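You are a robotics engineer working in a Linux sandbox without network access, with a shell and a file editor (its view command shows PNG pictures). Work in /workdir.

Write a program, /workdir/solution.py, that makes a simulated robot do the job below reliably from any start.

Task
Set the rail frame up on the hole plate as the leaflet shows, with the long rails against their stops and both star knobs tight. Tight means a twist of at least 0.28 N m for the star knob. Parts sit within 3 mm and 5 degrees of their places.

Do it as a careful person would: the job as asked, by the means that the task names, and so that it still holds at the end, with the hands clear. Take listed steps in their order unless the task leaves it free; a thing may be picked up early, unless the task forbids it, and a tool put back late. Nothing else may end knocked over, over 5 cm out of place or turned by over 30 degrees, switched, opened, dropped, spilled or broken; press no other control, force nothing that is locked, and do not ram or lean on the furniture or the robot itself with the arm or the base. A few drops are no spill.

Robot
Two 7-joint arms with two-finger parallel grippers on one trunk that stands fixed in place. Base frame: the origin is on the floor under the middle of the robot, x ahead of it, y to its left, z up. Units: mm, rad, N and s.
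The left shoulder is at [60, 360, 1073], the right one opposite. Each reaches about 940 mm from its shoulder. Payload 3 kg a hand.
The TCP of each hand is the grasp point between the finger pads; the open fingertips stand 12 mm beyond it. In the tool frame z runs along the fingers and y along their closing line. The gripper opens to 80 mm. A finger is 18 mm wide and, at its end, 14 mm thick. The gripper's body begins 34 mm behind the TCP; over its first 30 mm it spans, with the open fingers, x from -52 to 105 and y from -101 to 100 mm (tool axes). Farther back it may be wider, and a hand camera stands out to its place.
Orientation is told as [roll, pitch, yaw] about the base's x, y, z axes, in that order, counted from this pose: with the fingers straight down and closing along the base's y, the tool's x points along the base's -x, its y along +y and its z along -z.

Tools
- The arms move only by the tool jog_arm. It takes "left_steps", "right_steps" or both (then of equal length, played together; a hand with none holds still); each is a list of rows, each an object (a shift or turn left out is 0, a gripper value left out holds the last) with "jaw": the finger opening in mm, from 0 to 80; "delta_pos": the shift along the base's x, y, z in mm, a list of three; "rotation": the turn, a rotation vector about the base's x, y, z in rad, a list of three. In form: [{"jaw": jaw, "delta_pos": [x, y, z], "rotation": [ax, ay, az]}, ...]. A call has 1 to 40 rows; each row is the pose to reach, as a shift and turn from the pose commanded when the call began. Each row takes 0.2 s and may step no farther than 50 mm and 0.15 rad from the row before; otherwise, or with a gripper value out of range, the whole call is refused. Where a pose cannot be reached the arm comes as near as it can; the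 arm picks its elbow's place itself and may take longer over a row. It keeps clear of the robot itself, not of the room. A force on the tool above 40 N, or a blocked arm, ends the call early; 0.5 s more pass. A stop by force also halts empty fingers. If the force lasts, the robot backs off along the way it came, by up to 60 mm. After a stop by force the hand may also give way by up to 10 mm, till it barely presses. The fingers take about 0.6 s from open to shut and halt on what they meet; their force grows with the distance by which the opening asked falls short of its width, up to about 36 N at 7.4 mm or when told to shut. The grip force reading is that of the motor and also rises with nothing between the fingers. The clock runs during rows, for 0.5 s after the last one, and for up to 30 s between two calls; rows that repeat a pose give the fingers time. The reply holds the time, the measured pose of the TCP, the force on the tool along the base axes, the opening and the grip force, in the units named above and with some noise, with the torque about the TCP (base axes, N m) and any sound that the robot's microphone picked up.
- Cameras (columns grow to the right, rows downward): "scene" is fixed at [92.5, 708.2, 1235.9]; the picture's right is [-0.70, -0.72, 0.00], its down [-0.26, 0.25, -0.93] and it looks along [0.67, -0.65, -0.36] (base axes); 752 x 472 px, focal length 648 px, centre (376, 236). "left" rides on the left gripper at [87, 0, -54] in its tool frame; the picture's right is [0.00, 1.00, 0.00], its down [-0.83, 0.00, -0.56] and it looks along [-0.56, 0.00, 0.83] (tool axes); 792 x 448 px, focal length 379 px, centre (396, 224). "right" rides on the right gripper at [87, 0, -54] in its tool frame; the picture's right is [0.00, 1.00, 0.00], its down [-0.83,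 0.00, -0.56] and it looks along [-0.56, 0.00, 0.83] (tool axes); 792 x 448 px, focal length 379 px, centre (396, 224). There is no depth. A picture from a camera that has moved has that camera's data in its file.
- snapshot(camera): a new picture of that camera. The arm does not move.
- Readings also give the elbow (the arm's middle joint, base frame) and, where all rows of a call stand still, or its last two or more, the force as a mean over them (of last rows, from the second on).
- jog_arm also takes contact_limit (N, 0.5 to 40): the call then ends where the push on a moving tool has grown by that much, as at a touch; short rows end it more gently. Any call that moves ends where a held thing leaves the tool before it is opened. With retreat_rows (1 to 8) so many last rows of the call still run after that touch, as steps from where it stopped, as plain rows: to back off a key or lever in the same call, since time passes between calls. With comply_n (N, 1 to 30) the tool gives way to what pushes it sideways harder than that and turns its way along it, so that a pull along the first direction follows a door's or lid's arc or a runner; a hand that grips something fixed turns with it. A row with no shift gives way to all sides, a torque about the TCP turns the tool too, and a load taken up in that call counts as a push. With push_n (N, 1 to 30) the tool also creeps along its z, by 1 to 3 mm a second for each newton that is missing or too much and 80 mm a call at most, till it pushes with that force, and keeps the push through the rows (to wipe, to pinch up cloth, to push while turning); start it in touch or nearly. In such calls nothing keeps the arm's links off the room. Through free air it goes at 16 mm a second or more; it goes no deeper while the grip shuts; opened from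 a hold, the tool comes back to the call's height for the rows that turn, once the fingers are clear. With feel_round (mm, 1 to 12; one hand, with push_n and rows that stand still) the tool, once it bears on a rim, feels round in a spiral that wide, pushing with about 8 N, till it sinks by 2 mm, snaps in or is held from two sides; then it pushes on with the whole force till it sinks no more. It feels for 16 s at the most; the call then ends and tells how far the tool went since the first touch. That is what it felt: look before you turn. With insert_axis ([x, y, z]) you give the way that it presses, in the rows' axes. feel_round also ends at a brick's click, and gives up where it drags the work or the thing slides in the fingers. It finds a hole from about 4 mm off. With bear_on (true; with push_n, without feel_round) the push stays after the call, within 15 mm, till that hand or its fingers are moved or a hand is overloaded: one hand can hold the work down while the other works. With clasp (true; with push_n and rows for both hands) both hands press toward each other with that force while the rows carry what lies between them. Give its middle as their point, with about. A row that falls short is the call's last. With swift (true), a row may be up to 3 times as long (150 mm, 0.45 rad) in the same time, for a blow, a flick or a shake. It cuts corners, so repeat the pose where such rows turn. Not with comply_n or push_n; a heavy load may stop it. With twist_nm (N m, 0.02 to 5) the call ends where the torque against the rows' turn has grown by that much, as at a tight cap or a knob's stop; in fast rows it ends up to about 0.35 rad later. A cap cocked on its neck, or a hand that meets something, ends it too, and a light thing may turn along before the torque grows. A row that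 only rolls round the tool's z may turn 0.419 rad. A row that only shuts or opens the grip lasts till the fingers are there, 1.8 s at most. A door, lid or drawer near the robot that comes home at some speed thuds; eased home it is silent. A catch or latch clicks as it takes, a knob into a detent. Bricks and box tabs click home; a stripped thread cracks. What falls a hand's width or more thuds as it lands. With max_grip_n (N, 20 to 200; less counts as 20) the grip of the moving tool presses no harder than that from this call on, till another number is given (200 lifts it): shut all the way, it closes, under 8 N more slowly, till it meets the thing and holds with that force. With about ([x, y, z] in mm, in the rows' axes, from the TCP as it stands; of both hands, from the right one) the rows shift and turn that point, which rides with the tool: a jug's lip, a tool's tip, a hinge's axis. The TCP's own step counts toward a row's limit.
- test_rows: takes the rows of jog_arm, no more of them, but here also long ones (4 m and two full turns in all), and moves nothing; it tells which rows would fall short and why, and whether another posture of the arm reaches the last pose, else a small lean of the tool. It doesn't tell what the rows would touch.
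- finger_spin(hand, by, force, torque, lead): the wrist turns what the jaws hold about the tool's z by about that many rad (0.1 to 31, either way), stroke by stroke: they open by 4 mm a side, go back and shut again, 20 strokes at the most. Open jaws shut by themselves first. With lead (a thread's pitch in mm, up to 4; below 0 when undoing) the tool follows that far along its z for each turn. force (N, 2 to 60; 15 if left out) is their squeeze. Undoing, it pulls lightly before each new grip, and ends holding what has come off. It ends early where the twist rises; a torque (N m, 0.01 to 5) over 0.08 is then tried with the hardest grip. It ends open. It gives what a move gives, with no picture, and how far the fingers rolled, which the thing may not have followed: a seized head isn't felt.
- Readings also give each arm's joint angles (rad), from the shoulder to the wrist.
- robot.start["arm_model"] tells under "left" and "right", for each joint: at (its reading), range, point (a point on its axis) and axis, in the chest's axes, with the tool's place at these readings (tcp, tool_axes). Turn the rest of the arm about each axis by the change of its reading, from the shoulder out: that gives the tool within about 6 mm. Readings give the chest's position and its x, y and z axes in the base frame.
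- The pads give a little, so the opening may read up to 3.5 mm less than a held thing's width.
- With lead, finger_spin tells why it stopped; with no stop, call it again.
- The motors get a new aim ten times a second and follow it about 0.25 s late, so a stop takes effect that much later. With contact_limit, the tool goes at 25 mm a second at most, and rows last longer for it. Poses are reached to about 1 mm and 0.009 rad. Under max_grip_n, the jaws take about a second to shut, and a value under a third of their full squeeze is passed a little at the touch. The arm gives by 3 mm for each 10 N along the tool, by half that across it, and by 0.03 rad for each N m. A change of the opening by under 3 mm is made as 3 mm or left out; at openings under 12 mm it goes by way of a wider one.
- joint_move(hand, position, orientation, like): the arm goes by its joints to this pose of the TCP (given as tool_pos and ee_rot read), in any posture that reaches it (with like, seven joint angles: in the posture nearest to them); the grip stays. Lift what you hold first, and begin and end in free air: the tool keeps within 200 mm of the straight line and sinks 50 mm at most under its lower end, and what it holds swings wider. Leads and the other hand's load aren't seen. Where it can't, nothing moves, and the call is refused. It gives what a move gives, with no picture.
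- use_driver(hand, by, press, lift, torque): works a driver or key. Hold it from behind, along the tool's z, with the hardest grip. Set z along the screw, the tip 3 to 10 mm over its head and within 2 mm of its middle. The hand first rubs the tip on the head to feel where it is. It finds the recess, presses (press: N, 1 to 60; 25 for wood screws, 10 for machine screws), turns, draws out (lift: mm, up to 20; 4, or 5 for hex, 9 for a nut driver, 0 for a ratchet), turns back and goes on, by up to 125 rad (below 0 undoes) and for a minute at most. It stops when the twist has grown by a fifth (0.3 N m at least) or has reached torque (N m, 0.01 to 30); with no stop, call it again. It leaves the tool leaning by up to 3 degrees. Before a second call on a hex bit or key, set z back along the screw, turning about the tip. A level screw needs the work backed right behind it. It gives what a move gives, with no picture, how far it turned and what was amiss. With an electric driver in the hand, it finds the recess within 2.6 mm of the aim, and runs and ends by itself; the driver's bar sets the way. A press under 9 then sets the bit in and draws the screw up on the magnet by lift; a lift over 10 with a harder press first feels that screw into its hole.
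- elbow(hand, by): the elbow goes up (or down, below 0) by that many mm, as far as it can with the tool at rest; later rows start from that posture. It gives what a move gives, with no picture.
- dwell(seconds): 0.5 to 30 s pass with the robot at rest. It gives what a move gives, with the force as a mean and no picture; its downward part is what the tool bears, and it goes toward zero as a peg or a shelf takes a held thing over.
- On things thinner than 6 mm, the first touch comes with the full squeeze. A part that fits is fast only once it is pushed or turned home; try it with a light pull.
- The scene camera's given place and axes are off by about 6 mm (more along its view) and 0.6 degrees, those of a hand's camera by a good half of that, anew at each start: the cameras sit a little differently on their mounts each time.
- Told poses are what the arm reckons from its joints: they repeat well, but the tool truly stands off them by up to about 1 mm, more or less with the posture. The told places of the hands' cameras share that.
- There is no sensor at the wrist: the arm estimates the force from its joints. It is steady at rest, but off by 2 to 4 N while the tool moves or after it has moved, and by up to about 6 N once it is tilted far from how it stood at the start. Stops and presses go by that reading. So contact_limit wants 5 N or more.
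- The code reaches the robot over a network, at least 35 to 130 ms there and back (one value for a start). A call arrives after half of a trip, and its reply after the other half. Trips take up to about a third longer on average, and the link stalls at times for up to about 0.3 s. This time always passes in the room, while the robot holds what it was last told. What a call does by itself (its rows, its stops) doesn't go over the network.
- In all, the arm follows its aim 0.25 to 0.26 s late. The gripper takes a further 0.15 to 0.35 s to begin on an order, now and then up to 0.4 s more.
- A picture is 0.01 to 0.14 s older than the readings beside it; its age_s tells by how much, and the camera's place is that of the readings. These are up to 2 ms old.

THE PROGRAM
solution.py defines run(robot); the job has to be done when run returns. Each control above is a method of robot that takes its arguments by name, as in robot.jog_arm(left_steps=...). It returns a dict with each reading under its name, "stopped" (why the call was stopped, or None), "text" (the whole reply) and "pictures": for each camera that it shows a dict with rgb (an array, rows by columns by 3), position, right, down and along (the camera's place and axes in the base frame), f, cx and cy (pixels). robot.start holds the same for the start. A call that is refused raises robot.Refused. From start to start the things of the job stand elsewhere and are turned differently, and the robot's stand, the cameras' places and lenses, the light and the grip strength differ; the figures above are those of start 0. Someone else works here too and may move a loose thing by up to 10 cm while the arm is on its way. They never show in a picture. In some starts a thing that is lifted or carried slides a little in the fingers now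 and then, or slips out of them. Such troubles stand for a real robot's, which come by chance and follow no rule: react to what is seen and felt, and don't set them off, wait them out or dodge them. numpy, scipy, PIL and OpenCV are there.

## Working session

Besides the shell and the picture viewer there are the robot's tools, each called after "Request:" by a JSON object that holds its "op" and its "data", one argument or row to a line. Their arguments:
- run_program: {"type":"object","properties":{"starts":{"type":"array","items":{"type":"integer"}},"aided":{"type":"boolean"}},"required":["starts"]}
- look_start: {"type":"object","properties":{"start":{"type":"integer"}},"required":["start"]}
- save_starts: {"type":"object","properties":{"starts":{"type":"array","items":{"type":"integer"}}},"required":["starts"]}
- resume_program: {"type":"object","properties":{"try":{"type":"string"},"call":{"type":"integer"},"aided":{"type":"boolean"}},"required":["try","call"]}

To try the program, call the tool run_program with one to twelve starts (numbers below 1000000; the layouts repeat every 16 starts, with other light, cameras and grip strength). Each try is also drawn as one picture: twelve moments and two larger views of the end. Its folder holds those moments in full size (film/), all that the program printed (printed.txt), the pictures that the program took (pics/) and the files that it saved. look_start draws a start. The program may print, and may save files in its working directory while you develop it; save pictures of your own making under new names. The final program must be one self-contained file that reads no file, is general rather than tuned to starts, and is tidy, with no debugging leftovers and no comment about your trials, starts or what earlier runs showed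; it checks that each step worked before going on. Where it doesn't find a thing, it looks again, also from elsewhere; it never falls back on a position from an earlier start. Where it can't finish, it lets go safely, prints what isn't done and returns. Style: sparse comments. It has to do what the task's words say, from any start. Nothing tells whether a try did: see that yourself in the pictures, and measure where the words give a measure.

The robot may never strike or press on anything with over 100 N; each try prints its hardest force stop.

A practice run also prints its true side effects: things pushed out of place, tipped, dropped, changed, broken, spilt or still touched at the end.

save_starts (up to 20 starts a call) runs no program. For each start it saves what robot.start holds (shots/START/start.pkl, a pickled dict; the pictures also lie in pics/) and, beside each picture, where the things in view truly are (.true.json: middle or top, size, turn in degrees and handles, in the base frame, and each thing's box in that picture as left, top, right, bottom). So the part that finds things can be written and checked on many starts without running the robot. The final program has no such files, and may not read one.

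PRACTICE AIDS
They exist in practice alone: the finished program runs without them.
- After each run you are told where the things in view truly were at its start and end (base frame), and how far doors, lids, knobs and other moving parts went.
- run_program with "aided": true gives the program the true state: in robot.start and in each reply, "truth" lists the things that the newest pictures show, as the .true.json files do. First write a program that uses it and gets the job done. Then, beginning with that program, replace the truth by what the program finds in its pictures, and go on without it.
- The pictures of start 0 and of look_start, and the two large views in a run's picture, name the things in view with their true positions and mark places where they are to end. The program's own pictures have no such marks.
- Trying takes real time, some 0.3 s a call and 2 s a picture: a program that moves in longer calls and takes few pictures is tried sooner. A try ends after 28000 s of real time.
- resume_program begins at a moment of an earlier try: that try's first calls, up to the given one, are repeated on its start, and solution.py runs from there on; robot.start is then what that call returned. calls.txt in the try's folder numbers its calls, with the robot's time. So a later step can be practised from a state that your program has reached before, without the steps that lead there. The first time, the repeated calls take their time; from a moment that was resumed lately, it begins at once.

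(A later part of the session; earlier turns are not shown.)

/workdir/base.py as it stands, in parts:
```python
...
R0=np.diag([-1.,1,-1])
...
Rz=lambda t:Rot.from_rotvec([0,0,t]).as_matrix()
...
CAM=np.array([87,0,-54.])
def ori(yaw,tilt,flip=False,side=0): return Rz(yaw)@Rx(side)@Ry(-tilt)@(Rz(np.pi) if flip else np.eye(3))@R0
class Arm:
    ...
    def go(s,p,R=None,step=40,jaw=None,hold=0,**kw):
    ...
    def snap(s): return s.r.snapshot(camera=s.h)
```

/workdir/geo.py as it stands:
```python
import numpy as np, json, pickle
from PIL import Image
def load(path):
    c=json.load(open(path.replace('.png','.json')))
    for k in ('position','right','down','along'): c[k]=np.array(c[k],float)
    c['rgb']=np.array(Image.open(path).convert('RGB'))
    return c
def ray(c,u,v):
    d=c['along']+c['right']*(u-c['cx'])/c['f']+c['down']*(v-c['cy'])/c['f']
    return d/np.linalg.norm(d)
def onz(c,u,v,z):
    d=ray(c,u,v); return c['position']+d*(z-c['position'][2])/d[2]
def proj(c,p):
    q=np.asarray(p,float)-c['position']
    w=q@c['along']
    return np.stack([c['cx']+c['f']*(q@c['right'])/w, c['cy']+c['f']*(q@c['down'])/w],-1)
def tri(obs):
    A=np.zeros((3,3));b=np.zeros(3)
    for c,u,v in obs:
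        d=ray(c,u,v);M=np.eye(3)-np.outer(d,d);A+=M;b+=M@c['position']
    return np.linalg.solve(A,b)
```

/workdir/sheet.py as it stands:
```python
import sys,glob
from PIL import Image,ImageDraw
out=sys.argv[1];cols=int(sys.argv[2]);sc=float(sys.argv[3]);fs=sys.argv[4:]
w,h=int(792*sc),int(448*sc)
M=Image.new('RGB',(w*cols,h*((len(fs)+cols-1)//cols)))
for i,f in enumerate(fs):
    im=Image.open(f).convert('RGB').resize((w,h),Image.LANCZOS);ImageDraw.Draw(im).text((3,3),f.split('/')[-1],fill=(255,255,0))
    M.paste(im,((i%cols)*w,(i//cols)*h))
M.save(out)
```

View /workdir/tmp/a.png

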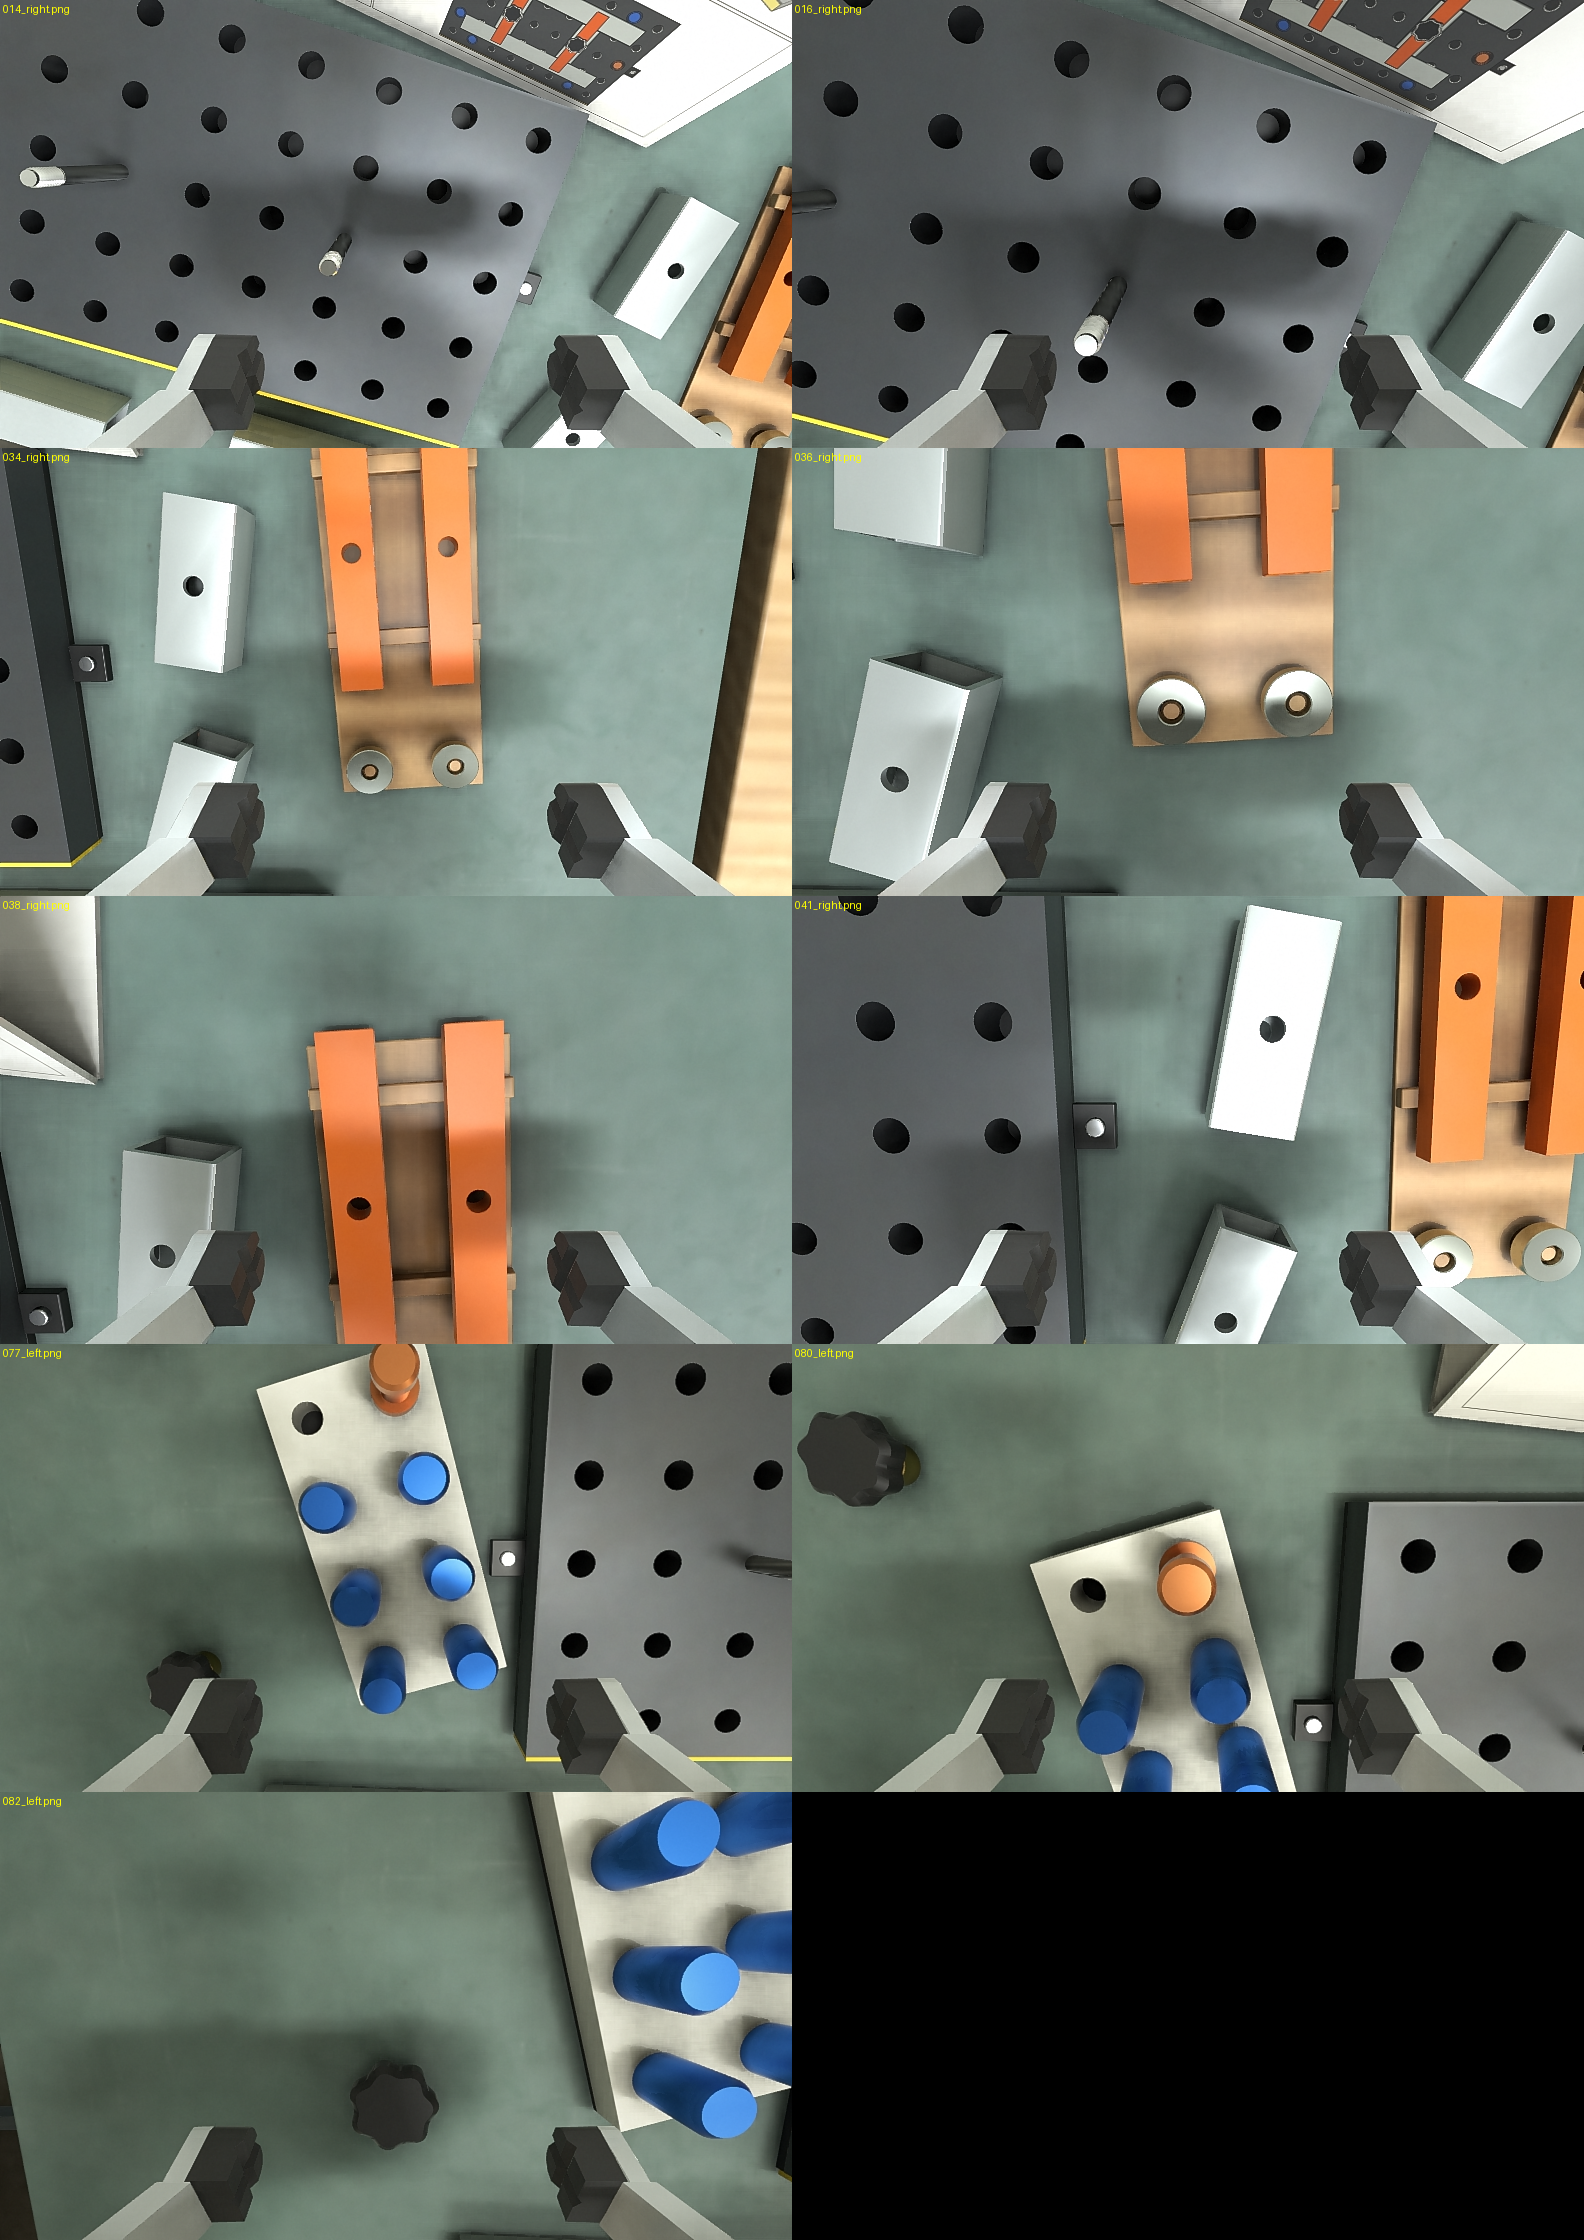

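```bash
cd /workdir; cat > t_cal.py <<'E'
from geo import *
import cv2,sys,glob
from scipy.optimize import least_squares
from scipy.spatial.transform import Rotation as Rot
from scipy.ndimage import map_coordinates
GRID=np.array([[x,y,0] for x in range(-100,101,50) for y in range(-175,176,50) if not (x==0 and abs(y)==75)],float)
def holes(c,ctr,search):
    g=np.log(cv2.GaussianBlur(c['rgb'].astype(np.float32).mean(2),(0,0),0.7)+12)
    g=cv2.GaussianBlur(c['rgb'].astype(np.float32).mean(2),(0,0),0.7)
    a=np.linspace(0,2*np.pi,40,endpoint=False);ring=np.stack([np.cos(a),np.sin(a),0*a],1)
    out=[]
    for k,G in enumerate(GRID):
        p=ctr+G;uv=proj(c,p)
        if not(15<uv[0]<777 and 15<uv[1]<433) or (p-c['position'])@c['along']<0: continue
        if uv[1]>320 and (uv[0]<280 or uv[0]>530): continue
        r0=8.
        for it in range(3):
            rs=np.arange(-search,search+.01,0.1) if it==0 else np.arange(-1.5,1.51,0.05)
            Q=proj(c,p+ring[:,None]*(r0+rs)[None,:,None])
            v=map_coordinates(g,[Q[...,1],Q[...,0]],order=1,mode='nearest')
            from scipy.ndimage import gaussian_filter1d as gf
            d=gf(v,3 if it==0 else 6,axis=1,order=1,mode='nearest')
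            j=d.argmax(1);r=r0+rs[j];w=d.max(1)
            A=np.c_[ring[:,:2],np.ones(40)];ww=np.ones(40)
            for _ in range(6):
                s=np.linalg.lstsq(A*ww[:,None],r*ww,rcond=None)[0];e=A@s-r;ww=1/np.sqrt(1+(e/0.2)**2)
            p=p+[s[0],s[1],0];r0=s[2]
        if np.mean(np.abs(e)<0.3)>0.7 and 7<r0<9: out.append((k,*proj(c,p),r0,np.median(np.abs(e))))
    return np.array(out)
def corr(c,x):
    B=np.stack([c['right'],c['down'],c['along']],1);B2=B@Rot.from_rotvec(x[3:6]/1000).as_matrix()
    return dict(c,position=c['position']+B@x[:3],right=B2[:,0],down=B2[:,1],along=B2[:,2])
for h in ('right','left'):
    cs=[load(f) for f in sorted(glob.glob(f'{sys.argv[1]}/pics/*_{h}.png'))]
    x=np.array([0,0,0,0,0,0,780,-21,765.5,0,0,0.]);
    for search in (5,2.5):
        obs=[(c,holes(corr(c,x),x[6:9],search)) for c in cs];obs=[o for o in obs if len(o[1])>3]
        def f(x,full=False):
            r=[]
            for c,H in obs:
                cc=corr(c,x);cc['f']=c['f']*(1+x[10]/1000)
                uv=proj(cc,x[6:9]+GRID[H[:,0].astype(int)]@Rot.from_rotvec([0,0,x[9]/1000]).as_matrix().T)
                d=(uv-[396,224])/379;uv=uv+d*379*x[11]/1000*(d**2).sum(1)[:,None]
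                r.append(uv-H[:,1:3])
            return r if full else np.r_[np.concatenate(r).ravel(),x[10:]*float(sys.argv[2])]
        o=least_squares(f,x,loss='soft_l1',f_scale=0.5);x=o.x
    print(h,x.round(2))
    for (c,H),r in zip(obs,f(x,True)):
        idx=H[:,0].astype(int)
        def g(y): return (proj(corr(corr(c,x),np.r_[y[:3],0,0,0]),x[6:9]+GRID[idx]@Rot.from_rotvec([0,0,x[9]/1000]).as_matrix().T)-H[:,1:3]).ravel()
        def g6(y): return (proj(corr(corr(c,x),y),x[6:9]+GRID[idx]@Rot.from_rotvec([0,0,x[9]/1000]).as_matrix().T)-H[:,1:3]).ravel()
        y=least_squares(g,np.zeros(3),loss='soft_l1',f_scale=0.3);y6=least_squares(g6,np.zeros(6),loss='soft_l1',f_scale=0.3)
        B=np.stack([c['right'],c['down'],c['along']],1)
        print('  ',c['position'],len(H),'r',H[:,3].mean().round(2),'rms',np.sqrt((r**2).mean()).round(2),'shift',(B@y.x).round(2),np.sqrt((y.fun**2).mean()).round(2),'6dof',(B@y6.x[:3]).round(2),(B@y6.x[3:]).round(1),np.sqrt((y6.fun**2).mean()).round(2))
E
python3 t_cal.py runs/006_start3 100; python3 t_cal.py runs/006_start3 0 | grep -E "^(left|right)"
```

```text
right [-3.6100e+00  1.4000e-01 -1.4000e+00 -2.4600e+00  6.3900e+00 -2.3900e+00
  7.7886e+02 -1.9210e+01  7.6707e+02  7.1000e-01  0.0000e+00 -0.0000e+00]
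   [ 497.5 -231.  1097.8] 29 r 8.01 rms 0.14 shift [ 0.06  0.22 -0.1 ] 0.09 6dof [-0.19  0.22 -0.36] [ 0.6 -0.4 -0.8] 0.05
   [ 612.9 -128.4 1013.6] 34 r 8.08 rms 0.15 shift [ 0.01 -0.04  0.13] 0.13 6dof [-0.09  0.08  0.13] [ 0.2  0.  -1. ] 0.06
   [ 656.5 -194.6  943.9] 30 r 8.1 rms 0.16 shift [-0.11  0.04 -0.05] 0.09 6dof [-0.25  0.11 -0.1 ] [ 0.  -0.3 -0.6] 0.06
   [ 639.7 -145.5  944.2] 15 r 8.12 rms 0.22 shift [ 0.16 -0.04 -0.24] 0.16 6dof [ 0.19  0.08 -0.12] [ 0.5  0.5 -1.4] 0.03
   [ 705.1 -214.6  973.1] 34 r 8.08 rms 0.23 shift [ 0.12 -0.11  0.07] 0.15 6dof [-0.13 -0.03  0.08] [-0.6 -1.5  0.6] 0.06
   [ 822.5 -173.4  996.9] 28 r 8.09 rms 0.22 shift [-0.1   0.06  0.11] 0.16 6dof [-0.77 -0.11  0.07] [ 0.7 -2.8  0.3] 0.05
   [ 844.4 -112.2 1013.4] 29 r 8.1 rms 0.24 shift [-0.06 -0.13 -0.08] 0.18 6dof [-0.78 -0.69 -0.07] [ 2.1 -2.8  0.3] 0.04
   [ 854.9 -111.7  953.6] 20 r 8.13 rms 0.34 shift [0.08 0.14 0.12] 0.19 6dof [-0.57 -0.42  0.17] [ 2.5 -3.2 -0.4] 0.04
   [ 817.  -279.8  933.6] 4 r 8.15 rms 0.66 shift [ 0.07 -0.44  0.05] 0.08 6dof [-0.48 -0.68 -0.19] [ 1.7 -3.  -0.4] 0.02
left [-1.7100e+00  6.6000e-01 -1.0600e+00 -2.4800e+00 -3.2900e+00  8.6000e-01
  7.7908e+02 -2.0570e+01  7.6687e+02 -6.0000e-02 -0.0000e+00  0.0000e+00]
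   [ 470.4  348.1 1089. ] 16 r 7.85 rms 0.09 shift [-0.11  0.14  0.2 ] 0.08 6dof [-0.55 -0.16  0.42] [ 1.5 -1.2 -0.3] 0.04
   [ 612.6   89.6 1012.6] 34 r 7.99 rms 0.23 shift [-0.01  0.21  0.29] 0.11 6dof [-0.27 -0.27  0.41] [ 1.6 -0.8  0.3] 0.05
   [655.2 156.1 943.3] 30 r 7.99 rms 0.33 shift [-0.1  -0.12  0.27] 0.16 6dof [-0.3  -0.15  0.11] [ 0.5 -1.6 -0.7] 0.05
   [639.4 106.  943.3] 15 r 8.07 rms 0.17 shift [-0.22 -0.01  0.18] 0.07 6dof [-0.29 -0.32  0.19] [ 1.2 -0.3  0.5] 0.04
   [705.1 175.3 972.3] 35 r 7.96 rms 0.19 shift [-0.08  0.07 -0.11] 0.12 6dof [-0.48 -0.07 -0.12] [ 0.3 -1.1  0.9] 0.06
   [821.4 134.5 995.7] 30 r 8.02 rms 0.35 shift [ 0.24 -0.13 -0.32] 0.11 6dof [ 0.36 -0.44 -0.07] [ 1.2 -0.  -0.8] 0.04
   [ 843.7   73.5 1012.5] 28 r 8.04 rms 0.32 shift [-0.07 -0.22  0.14] 0.12 6dof [-0.23 -0.69  0.37] [ 1.6 -0.9 -0.7] 0.04
   [853.9  73.6 953.1] 19 r 8.1 rms 0.2 shift [-0.09  0.08 -0.02] 0.11 6dof [-0.22 -0.29  0.1 ] [ 1.7 -0.8 -0.4] 0.04
   [815.8 260.1 982.9] 10 r 8.06 rms 0.37 shift [0.12 0.32 0.06] 0.05 6dof [-0.08  0.08  0.33] [ 1.3 -0.7  0.2] 0.01
   [906.4 259.9 941.8] 4 r 8.08 rms 0.43 shift [-0.21  0.07 -0.2 ] 0.03 6dof [-0.23 -0.11  0.09] [ 1.3 -0.3 -0.2] 0.0
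right [-3.6200e+00  9.0000e-02 -1.4700e+00 -2.6600e+00  6.4500e+00 -2.5200e+00
left [-1.7600e+00  7.9000e-01 -7.8000e-01 -1.9800e+00 -3.0800e+00  6.6000e-01
```

```bash
cd /workdir; cat > e2.py <<'E'
def things(robot,name): return [t for t in robot.start['truth'] if t['name']==name]
def run(robot):
    L=Arm(robot,'left');Rr=Arm(robot,'right')
    OFF={'left':np.array([-0.9,-0.6,0.9]),'right':np.array([-1.1,0.8,1.1])}
    def show(a,b,R,tcp,pre,w,extra=None):
        sg=1 if a.h=='left' else -1
        tcp=np.array(tcp)+OFF[a.h]
        a.go(tcp+[0,0,120],R,jaw=pre);a.go(tcp+[0,0,45]);a.snap()
        a.go(tcp,step=15,contact_limit=10);a.snap()
        a.go(a.p,jaw=0);a.snap()
        a.go(a.p+[0,0,30],step=10);a.snap()
        up=a.p+[0,0,90];a.go(up)
        S=np.array([620,0,940.]);a.go(S);robot.dwell(seconds=1);a.snap()
        Rb=ori(sg*np.pi/2,0.98)
        c=S+[0,-sg*240,-25]
        b.go(c-Rb@CAM+[0,-sg*60,30],Rb);b.go(c-Rb@CAM);b.snap()
        b.go(b.p+[0,-sg*100,0])
        a.go(S,Rz(-sg*1.2)@R);b.go(b.p+[0,sg*170,0]);b.snap();robot.snapshot(camera='scene')
        b.go(b.p+[0,-sg*220,40])
        a.go(S,R);a.go(up);a.go(tcp+[0,0,25]);a.go(tcp+[0,0,-1],step=10,contact_limit=8)
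        a.go(a.p,jaw=pre);a.go(a.p+[0,0,120])
    L.go([620,300,1000],ori(0,0.2)@Rz(1.6))
    p=things(robot,'stop pin')[0];yw=np.radians(p['yaw']+90)
    show(L,Rr,ori(yw,0.42,True),p['centre'][:2]+[794],38,25)
    p=things(robot,'earth post')[0]
    show(L,Rr,ori(yw,0.42,True),p['centre'][:2]+[803],38,25)
    p=things(robot,'star knob')[0]
    L.go([650,350,950],ori(0,0)@Rz(1.6))
    show(L,Rr,ori(0,0),p['centre'][:2]+[769],60,25)
    L.go([600,330,1000],R0)
    Rr.go([620,-300,1000],ori(0,0.2)@Rz(-1.6))
    p=things(robot,'thrust washer')[0]
    show(Rr,L,ori(0,0.3,True),p['centre'][:2]+[757],42,25)
    p=things(robot,'clamp bar')[0]
    show(Rr,L,ori(np.radians(p['yaw']),0.3,True),p['centre'][:2]+[764],40,25)
    p=things(robot,'short frame rail')[0]
    show(Rr,L,ori(np.radians(p['yaw']),0.3,True),p['centre'][:2]+[765],55,25)
E
cat base.py e2.py > solution.py
```

```text
(no output)
```

Request:
{"op": "run_program", "data": {
  "starts": [3],
  "aided": true
}}

```text
start 3: the program ran to its end; ended at 225 s after 172 calls; force stops 0; side effects: none; picture: runs/007_start3/film.png
truly, at the start (base frame, mm): stop pin middle [717.0, 270.0, 775.0], turned -74.0 degrees; stop pin middle [731.0, 222.0, 775.0], turned -74.0 degrees; stop pin middle [765.0, 283.0, 775.0], turned -74.0 degrees; stop pin middle [779.0, 235.0, 775.0], turned -74.0 degrees; stop pin middle [813.0, 297.0, 775.0], turned -74.0 degrees; stop pin middle [827.0, 249.0, 775.0], turned -74.0 degrees; earth post middle [875.0, 263.0, 778.0], turned -74.0 degrees; long frame rail middle [586.0, 195.0, 755.0], turned -93.0 degrees; short frame rail middle [686.0, -298.0, 755.0], turned -19.0 degrees; clamp bar middle [846.0, -402.0, 756.0], turned 4.0 degrees; thrust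 washer middle [712.0, -411.0, 754.0], turned -86.0 degrees; long frame rail middle [592.0, -220.0, 755.0], turned -91.0 degrees; short frame rail middle [827.0, -315.0, 755.0], turned -9.0 degrees; clamp bar middle [850.0, -457.0, 756.0], turned 4.0 degrees; thrust washer middle [715.0, -466.0, 754.0], turned -86.0 degrees; star knob middle [705.0, 394.0, 757.0], turned -100.0 degrees
truly, at the end (base frame, mm): stop pin middle [716.0, 270.0, 775.0], turned -74.0 degrees; stop pin middle [731.0, 222.0, 775.0], turned -74.0 degrees; stop pin middle [765.0, 283.0, 775.0], turned -74.0 degrees; stop pin middle [779.0, 235.0, 775.0], turned -74.0 degrees; stop pin middle [813.0, 297.0, 775.0], turned -74.0 degrees; stop pin middle [827.0, 249.0, 775.0], turned -74.0 degrees; earth post middle [874.0, 263.0, 778.0], turned -74.0 degrees; long frame rail middle [586.0, 195.0, 755.0], turned -93.0 degrees; short frame rail middle [686.0, -298.0, 755.0], turned -19.0 degrees; clamp bar middle [846.0, -402.0, 756.0], turned 4.0 degrees; thrust washer middle [712.0, -411.0, 754.0], turned -81.0 degrees; long frame rail middle [592.0, -220.0, 755.0], turned -91.0 degrees; short frame rail middle [827.0, -315.0, 755.0], turned -9.0 degrees; clamp bar middle [850.0, -457.0, 756.0], turned 4.0 degrees; thrust washer middle [715.0, -466.0, 754.0], turned -86.0 degrees; star knob middle [704.0, 394.0, 757.0], turned -102.0 degrees
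 [-0.  5. -1.] F [1.5, -0.1, -1.5] jaw 24.8 26.1 q4 1.328 
188.0 right [ 844.9 -401.2  764.1] err [-0.4 -0.4  1.1] [-0.  3. -2.] F [0.7, 0.8, 2.1] jaw 25.0 26.1 q4 1.299 
189.1 right [ 844.9 -401.2  764.1] err [-0.2 -0.5  0.1] [-0.  3. -2.] F [0.6, 1.0, 3.4] jaw 40.0 0.1 q4 1.297 
190.3 right [ 844.9 -401.2  884.1] err [-0.3  0.  -0.2] [-0.  3. -2.] F [2.3, -1.2, 1.7] jaw 40.0 0.0 q4 1.396 
192.0 right [ 684.9 -297.2  886.1] err [-0.8  0.   0.3] [ 4. -3. -3.] F [0.6, -1.9, 0.4] jaw 55.1 0.2 q4 2.101 
193.2 right [ 684.9 -297.2  811.1] err [-0.6 -0.4  0.1] [ 5.  2. -2.] F [1.8, -1.5, 1.2] jaw 55.1 0.2 q4 2.056 
195.6 right [ 684.9 -297.2  766.1] err [-0.3 -0.1 -0.1] [ 6.  1. -1.] F [0.9, -1.2, 1.6] jaw 55.1 0.1 q4 2.007 
197.4 right [ 684.9 -297.2  766.1] err [-0.4  0.   0. ] [ 4.  1. -2.] F [0.6, -1.3, 1.4] jaw 39.8 25.8 q4 2.007 
198.7 right [ 684.9 -297.2  796.1] err [-0.5 -0.3 -0.2] [ 4.  2. -2.] F [1.8, 0.3, 0.9] jaw 39.8 26.6 q4 2.04 
200.1 right [ 684.9 -297.2  886.1] err [-0.8  0.2  0.4] [ 2.  5. -2.] F [0.7, -1.5, -0.5] jaw 39.8 26.2 q4 2.098 
202.3 right [620.   0. 940.] err [-0.1 -0.2  0. ] [-1.  3. -3.] F [2.8, -1.0, 0.8] jaw 39.8 25.5 q4 1.864 
205.1 left [620.  206.7 987.2] err [-1.2 -0.4 -0.8] [ 1. -1. -1.] F [-3.2, 1.4, -0.2] jaw 60.2 0.0 q4 2.094 
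206.1 left [620.  146.7 957.2] err [-1.   0.1  0.4] [-1. -2. -2.] F [-2.9, 1.0, -1.1] jaw 60.2 0.0 q4 2.082 
207.4 left [620.  246.7 957.2] err [-1.2  0.   0. ] [-1. -3. -0.] F [-2.3, 0.1, -0.8] jaw 60.2 0.1 q4 2.086 
210.0 right [620.   0. 940.] err [-0.9 -0.3  0.7] [ 1.  1. -4.] F [0.3, -1.0, -0.5] jaw 39.8 26.2 q4 1.965 
212.3 left [620.   76.7 957.2] err [-0.2  0.8  0. ] [-1. -2. -2.] F [-3.7, 0.3, -0.5] jaw 60.2 0.1 q4 2.035 
215.0 left [620.  296.7 997.2] err [-0.3 -1.4  0.3] [-1. -2. -2.] F [-3.2, -0.5, -0.9] jaw 60.2 0.0 q4 2.053 
217.6 right [620.   0. 940.] err [-0.8 -0.5  0.5] [ 1. -0.  2.] F [0.1, -0.3, 1.5] jaw 39.8 26.1 q4 1.869 
219.8 right [ 684.9 -297.2  886.1] err [-0.3 -0.1  0.9] [ 2.  5. -2.] F [0.1, -0.4, 0.4] jaw 39.8 25.9 q4 2.098 
221.0 right [ 684.9 -297.2  791.1] err [-0.1  0.7  0.9] [-1.  4. -3.] F [2.1, -1.5, 0.7] jaw 39.8 25.7 q4 2.035 
222.6 right [ 684.9 -297.2  765.1] err [-0.4 -0.3  1.1] [ 2.  5. -3.] F [-0.1, -1.6, 2.9] jaw 39.8 25.9 q4 2.009 
223.8 right [ 684.9 -297.2  765.1] err [-0.3  0.   0.1] [ 2.  5. -3.] F [0.4, -0.7, 0.4] jaw 54.7 0.0 q4 2.007 
224.9 right [ 684.9 -297.2  885.1] err [-0.6 -0.3  0.1] [ 2.  5. -3.] F [0.7, -0.8, 1.5] jaw 54.7 0.1 q4 2.096
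```

```bash
cd /workdir; grep -E ">>|contact|stop" runs/007_start3/printed.txt | cut -c1-250 | head; grep -E "jaw (2[0-9]|3[0-9]|4[0-9])\.[0-9] [1-9][0-9]" runs/007_start3/printed.txt | awk '{for(i=1;i<=NF;i++) if($i=="jaw") print $2,$(i+1),$(i+2)}' | uniq | awk 'NR%5==1' | tr '\n' ';'; ls runs/007_start3/pics/*.png | xargs -n1 basename | tr '\n' ' '; python3 sheet.py tmp/a.png 2 1 $(ls runs/007_start3/pics/*.png | tail -n +4 | head -8)
```

```text
108.7 left [704.1 393.4 768.9] err [0.6 0.5 5.9] [0. 0. 4.] F [-0.2, -1.1, -1.0] jaw 40.1 25.4 q4 1.803 stopped in row 3 (left hand): the force on the tool changed by as much as was asked; the commanded pose now lies on the row's line, as far along a
   >> ["stopped in row 3 (left hand): the force on the tool changed by as much as was asked; the commanded pose now lies on the row's line, as far along as the tool got"]
left 24.7 25.3;left 24.7 26.1;left 21.4 25.7;left 21.4 26.0;left 40.5 26.1;right 29.1 25.7;right 28.7 26.1;right 24.8 25.9;right 25.0 26.1;right 39.8 26.2;000_left.png 000_right.png 000_scene.png 005_left.png 007_left.png 009_left.png 012_left.png 017_left.png 020_right.png 025_right.png 026_scene.png 038_left.png 041_left.png 043_left.png 045_left.png 050_left.png 053_right.png 058_right.png 059_scene.png 073_left.png 075_left.png 078_left.png 080_left.png 085_left.png 088_right.png 093_right.png 094_scene.png 109_right.png 111_right.png 113_right.png 116_right.png 120_right.png 124_left.png 128_left.png 129_scene.png 140_right.png 143_right.png 145_right.png 147_right.png 152_right.png 155_left.png 160_left.png 161_scene.png 172_right.png 174_right.png 177_right.png 179_right.png 183_right.png 186_left.png 191_left.png 192_scene.png 
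```

View /workdir/tmp/a.png

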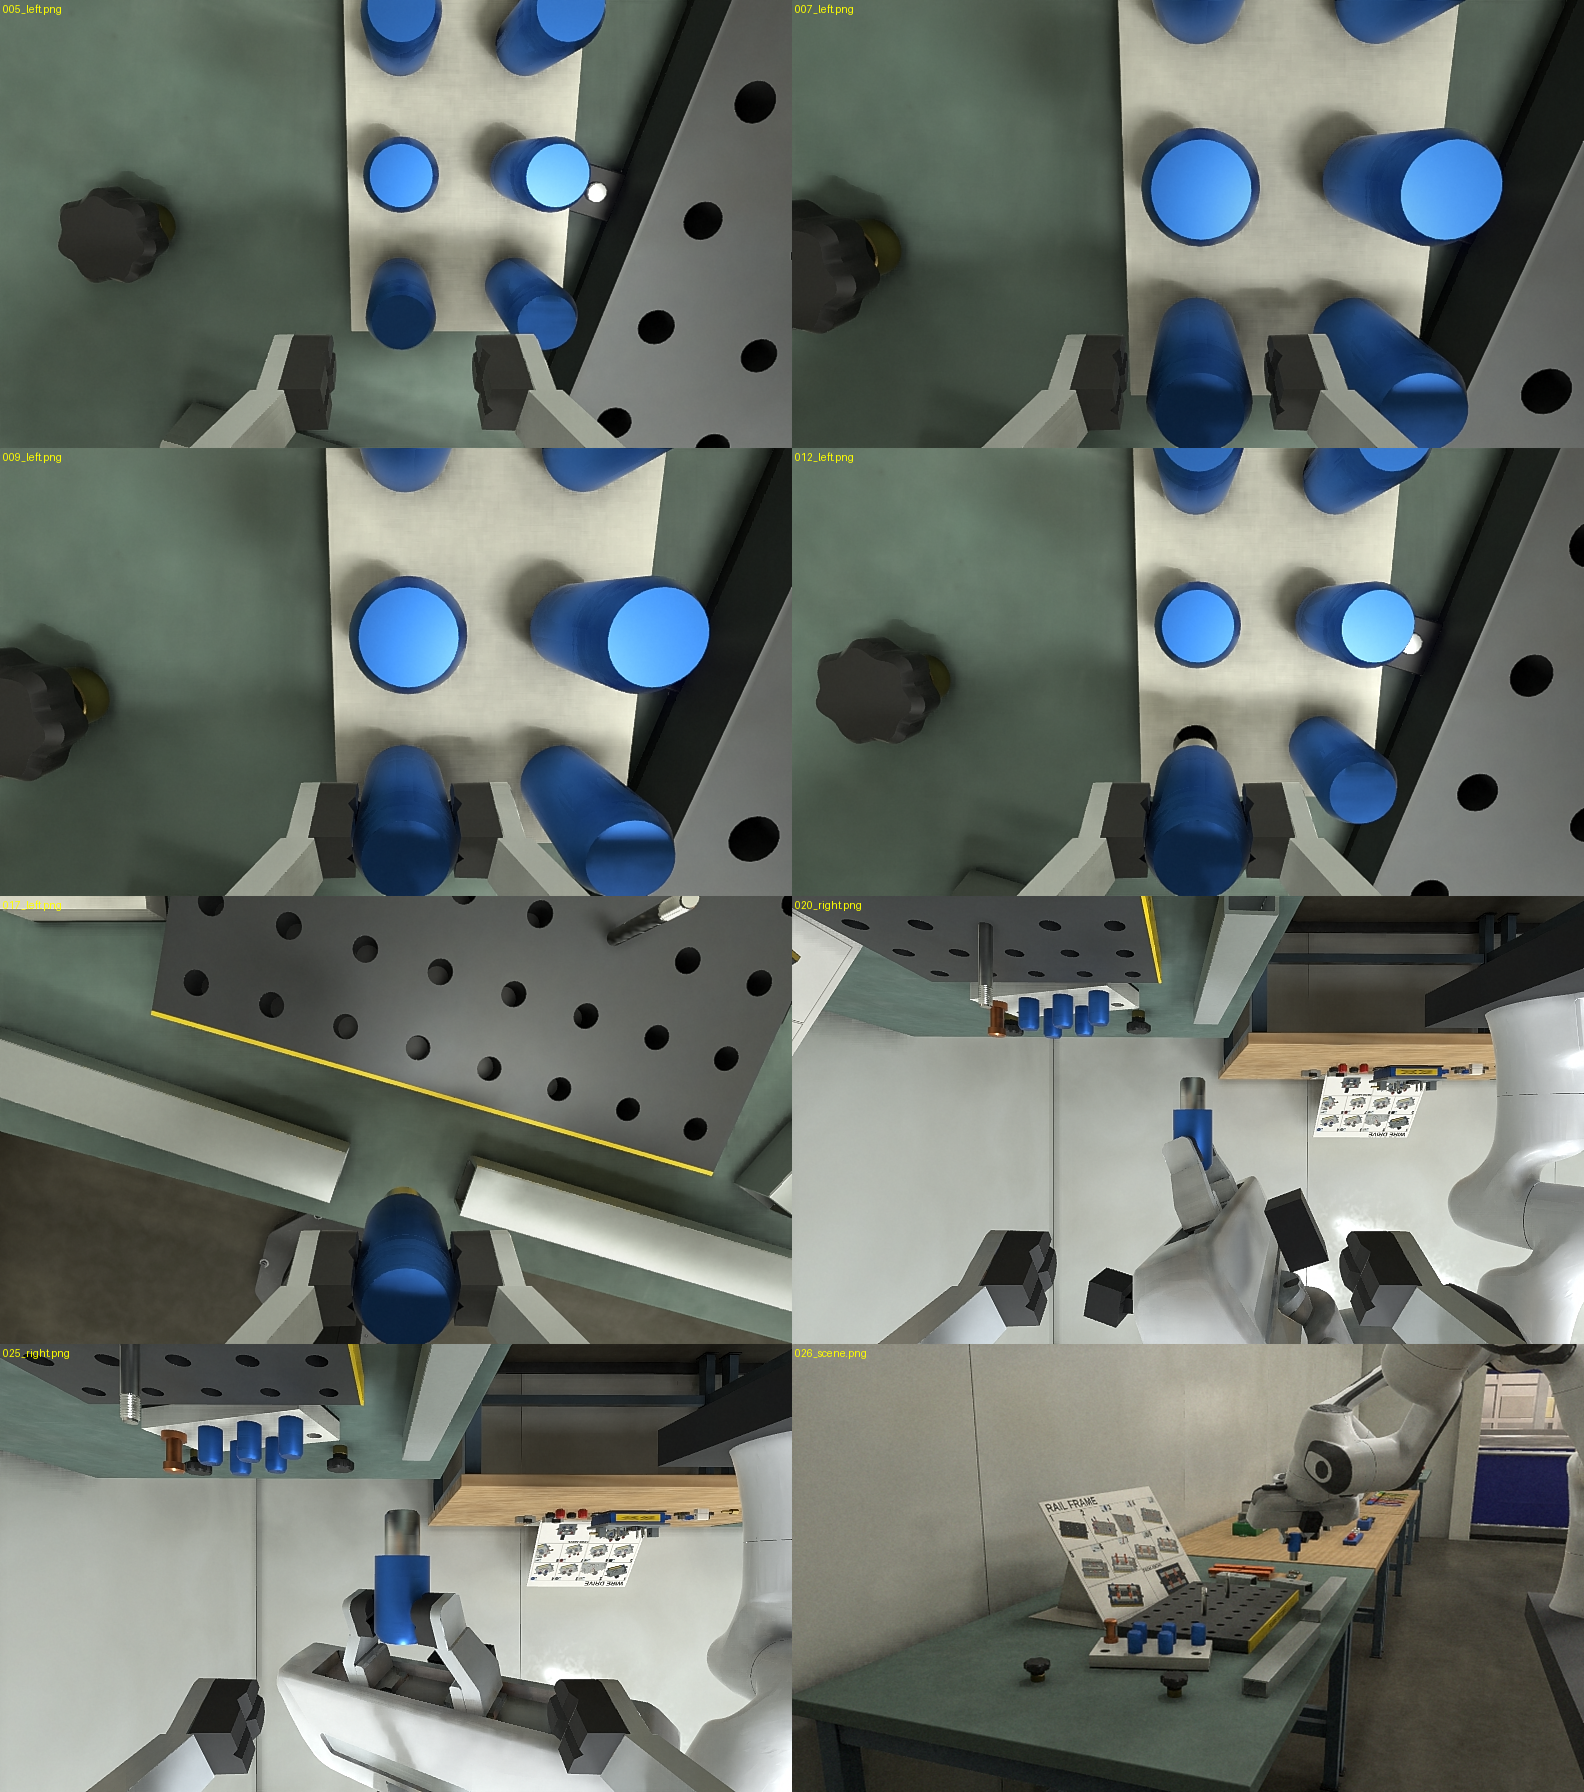

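```bash
cd /workdir/runs/007_start3/pics; python3 ../../../sheet.py ../../../tmp/a.png 2 1 045_left.png 058_right.png 080_left.png 093_right.png 116_right.png 128_left.png 147_right.png 179_right.png
```

```text
(no output)
```

View /workdir/tmp/a.png

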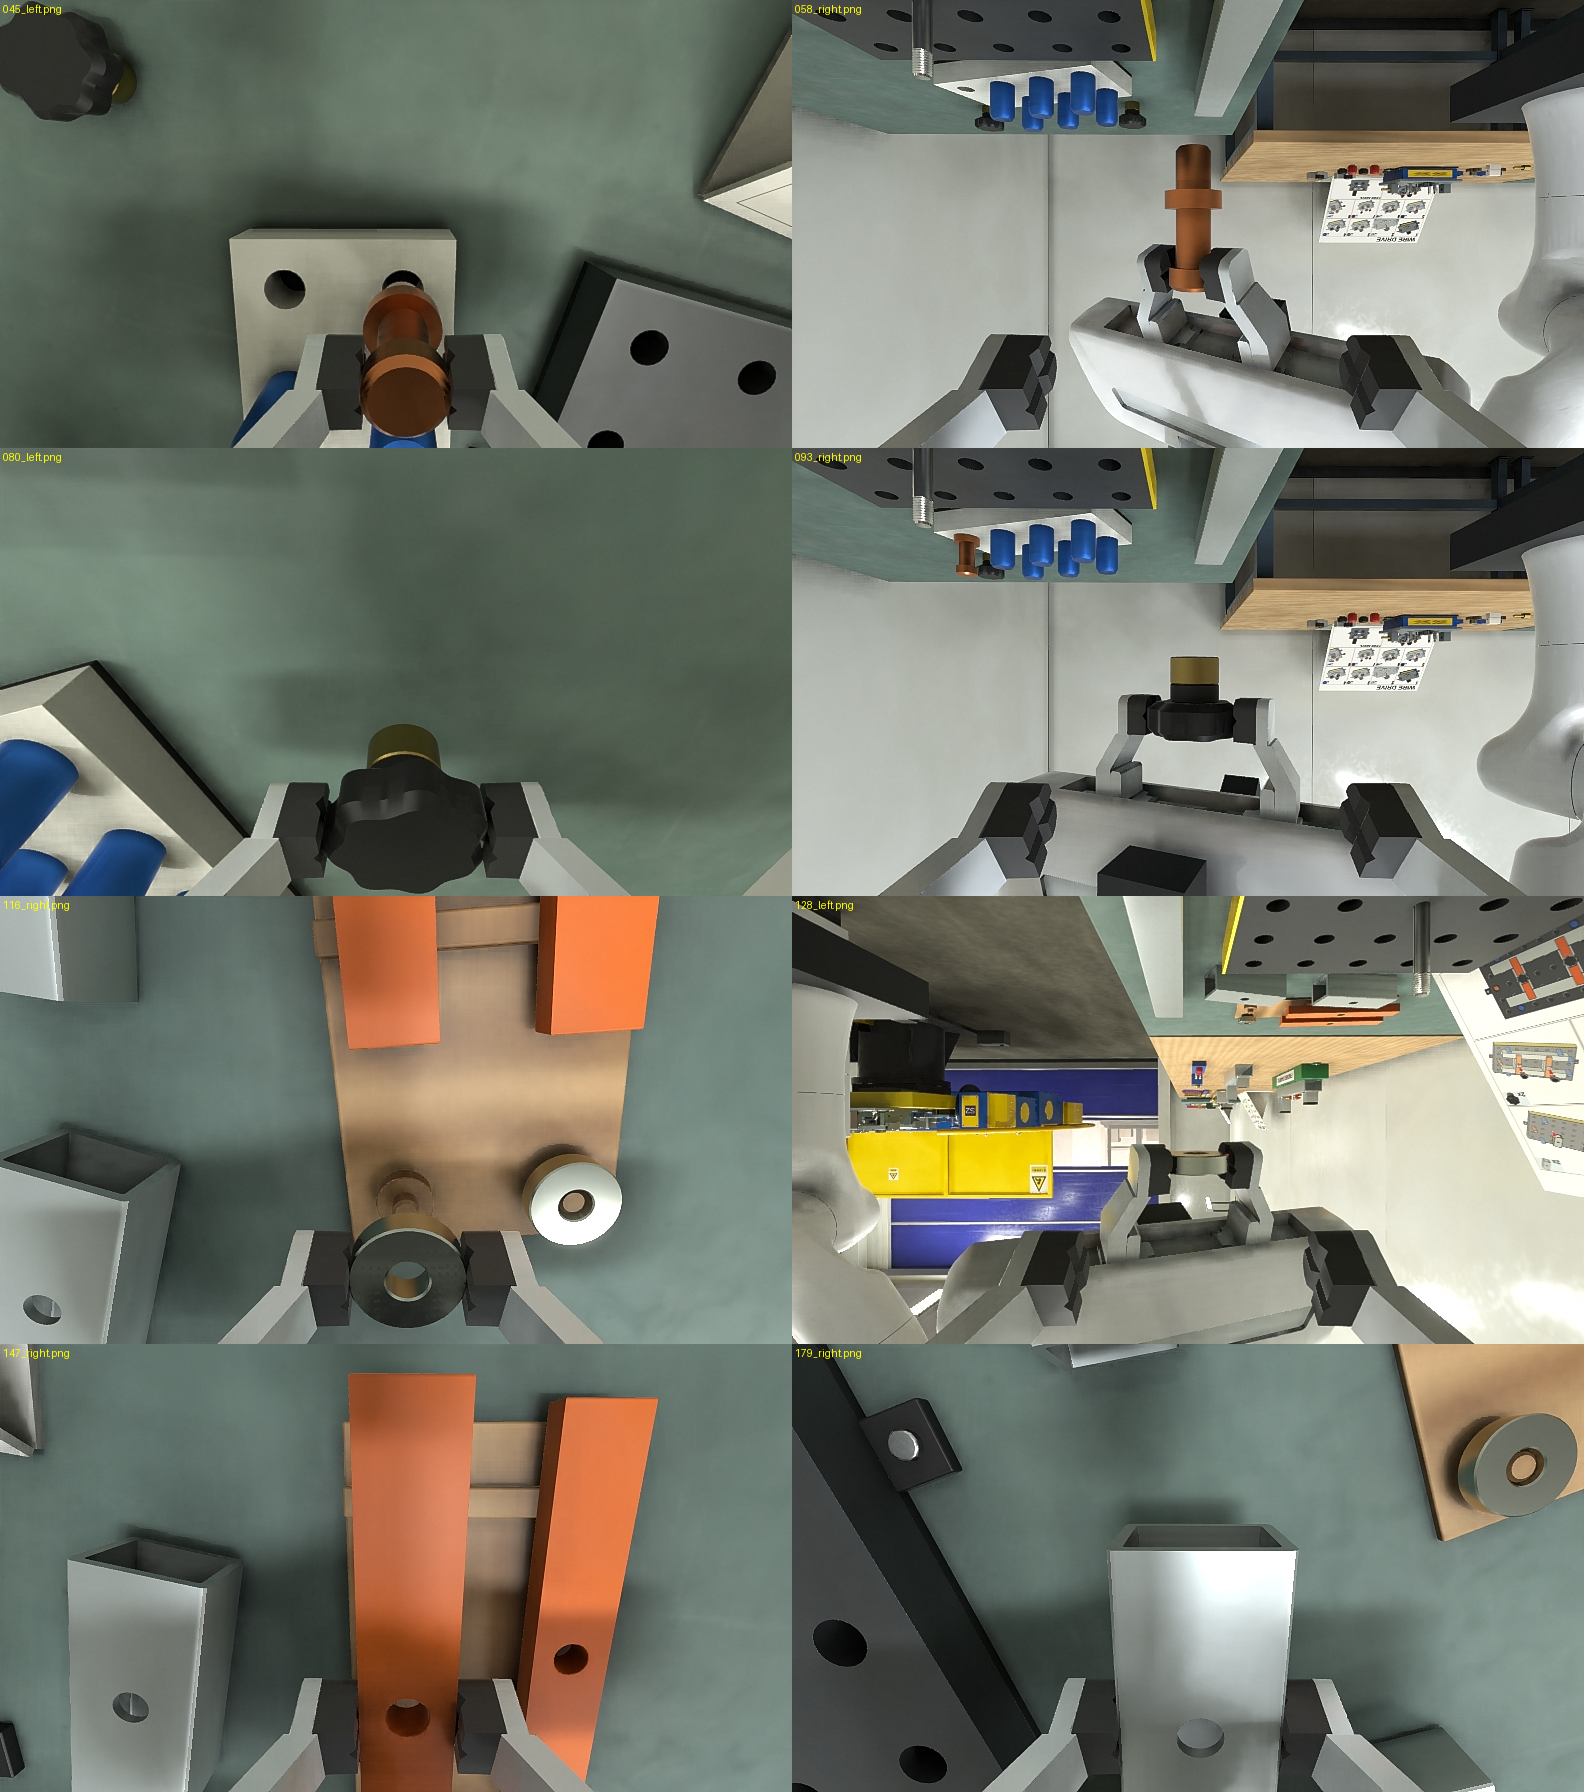

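```bash
cd /workdir; cat >> geo.py <<'E'
from scipy.spatial.transform import Rotation as Rot
import cv2
def corr(c,x):
    x=np.array(x,float)
    B=np.stack([c['right'],c['down'],c['along']],1);B2=B@Rot.from_rotvec(x[3:6]/1000).as_matrix()
    return dict(c,position=c['position']+B@x[:3],right=B2[:,0],down=B2[:,1],along=B2[:,2])
def plane(c,o,ex,ey,w,h,res=0.1,grid=5,gam=0.7):
    a=np.arange(-w,w,res);b=np.arange(h,-h,-res);A,B=np.meshgrid(a,b)
    uv=proj(c,np.array(o)+A[...,None]*np.array(ex)+B[...,None]*np.array(ey)).astype(np.float32)
    im=cv2.remap((255*(c['rgb']/255)**gam).astype(np.uint8),uv[...,0],uv[...,1],cv2.INTER_CUBIC)
    for k in np.arange(-100,100,grid):
        for l in np.arange(-100,100,grid):
            x=int(round((k+w)/res));y=int(round((h-l)/res))
            cv2.drawMarker(im,(x,y),(255,0,0) if k==0 or l==0 else (255,255,0),cv2.MARKER_CROSS,7)
    return im
E
python3 - <<'E'
from geo import *
X={'right':[-3.61,.14,-1.4,-2.46,6.39,-2.39],'left':[-1.71,.66,-1.06,-2.48,-3.29,.86]}
L=lambda n,r='007':corr(load(f'runs/{r}_start3/pics/{n}.png'),X[n.split('_')[1]])
def side(c,o,w,h):
    d=np.array(o)-c['position'];d[2]=0;d/=np.linalg.norm(d)
    return plane(c,o,[d[1],-d[0],0],[0,0,1],w,h)
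a=[side(L('025_right'),[620,1.4,920],20,40),side(L('058_right'),[620,1.4,915],20,40),side(L('093_right'),[620,1.4,925],25,40),side(L('058_right'),[778.9,55.8,807],12,40)]
top=np.hstack(a)
b=[plane(L('036_right','006'),[711,-410,759],[0,-1,0],[1,0,0],20,25),plane(L('041_right','006'),[826,-314,771],[0,-1,0],[1,0,0],17,25),plane(L('038_right','006'),[845,-401,763],[0,-1,0],[1,0,0],15,25),plane(L('082_left','006'),[704,393.4,776],[0,-1,0],[1,0,0],25,25,gam=0.5)]
Image.fromarray(np.vstack([top,np.hstack(b)])).save('tmp/a.png')
print(tri([(L('014_right','006'),329,267),(L('016_right','006'),1086-792,344)]))
E
```

```text
[779.68309252 -94.41936052 830.50299174]
```

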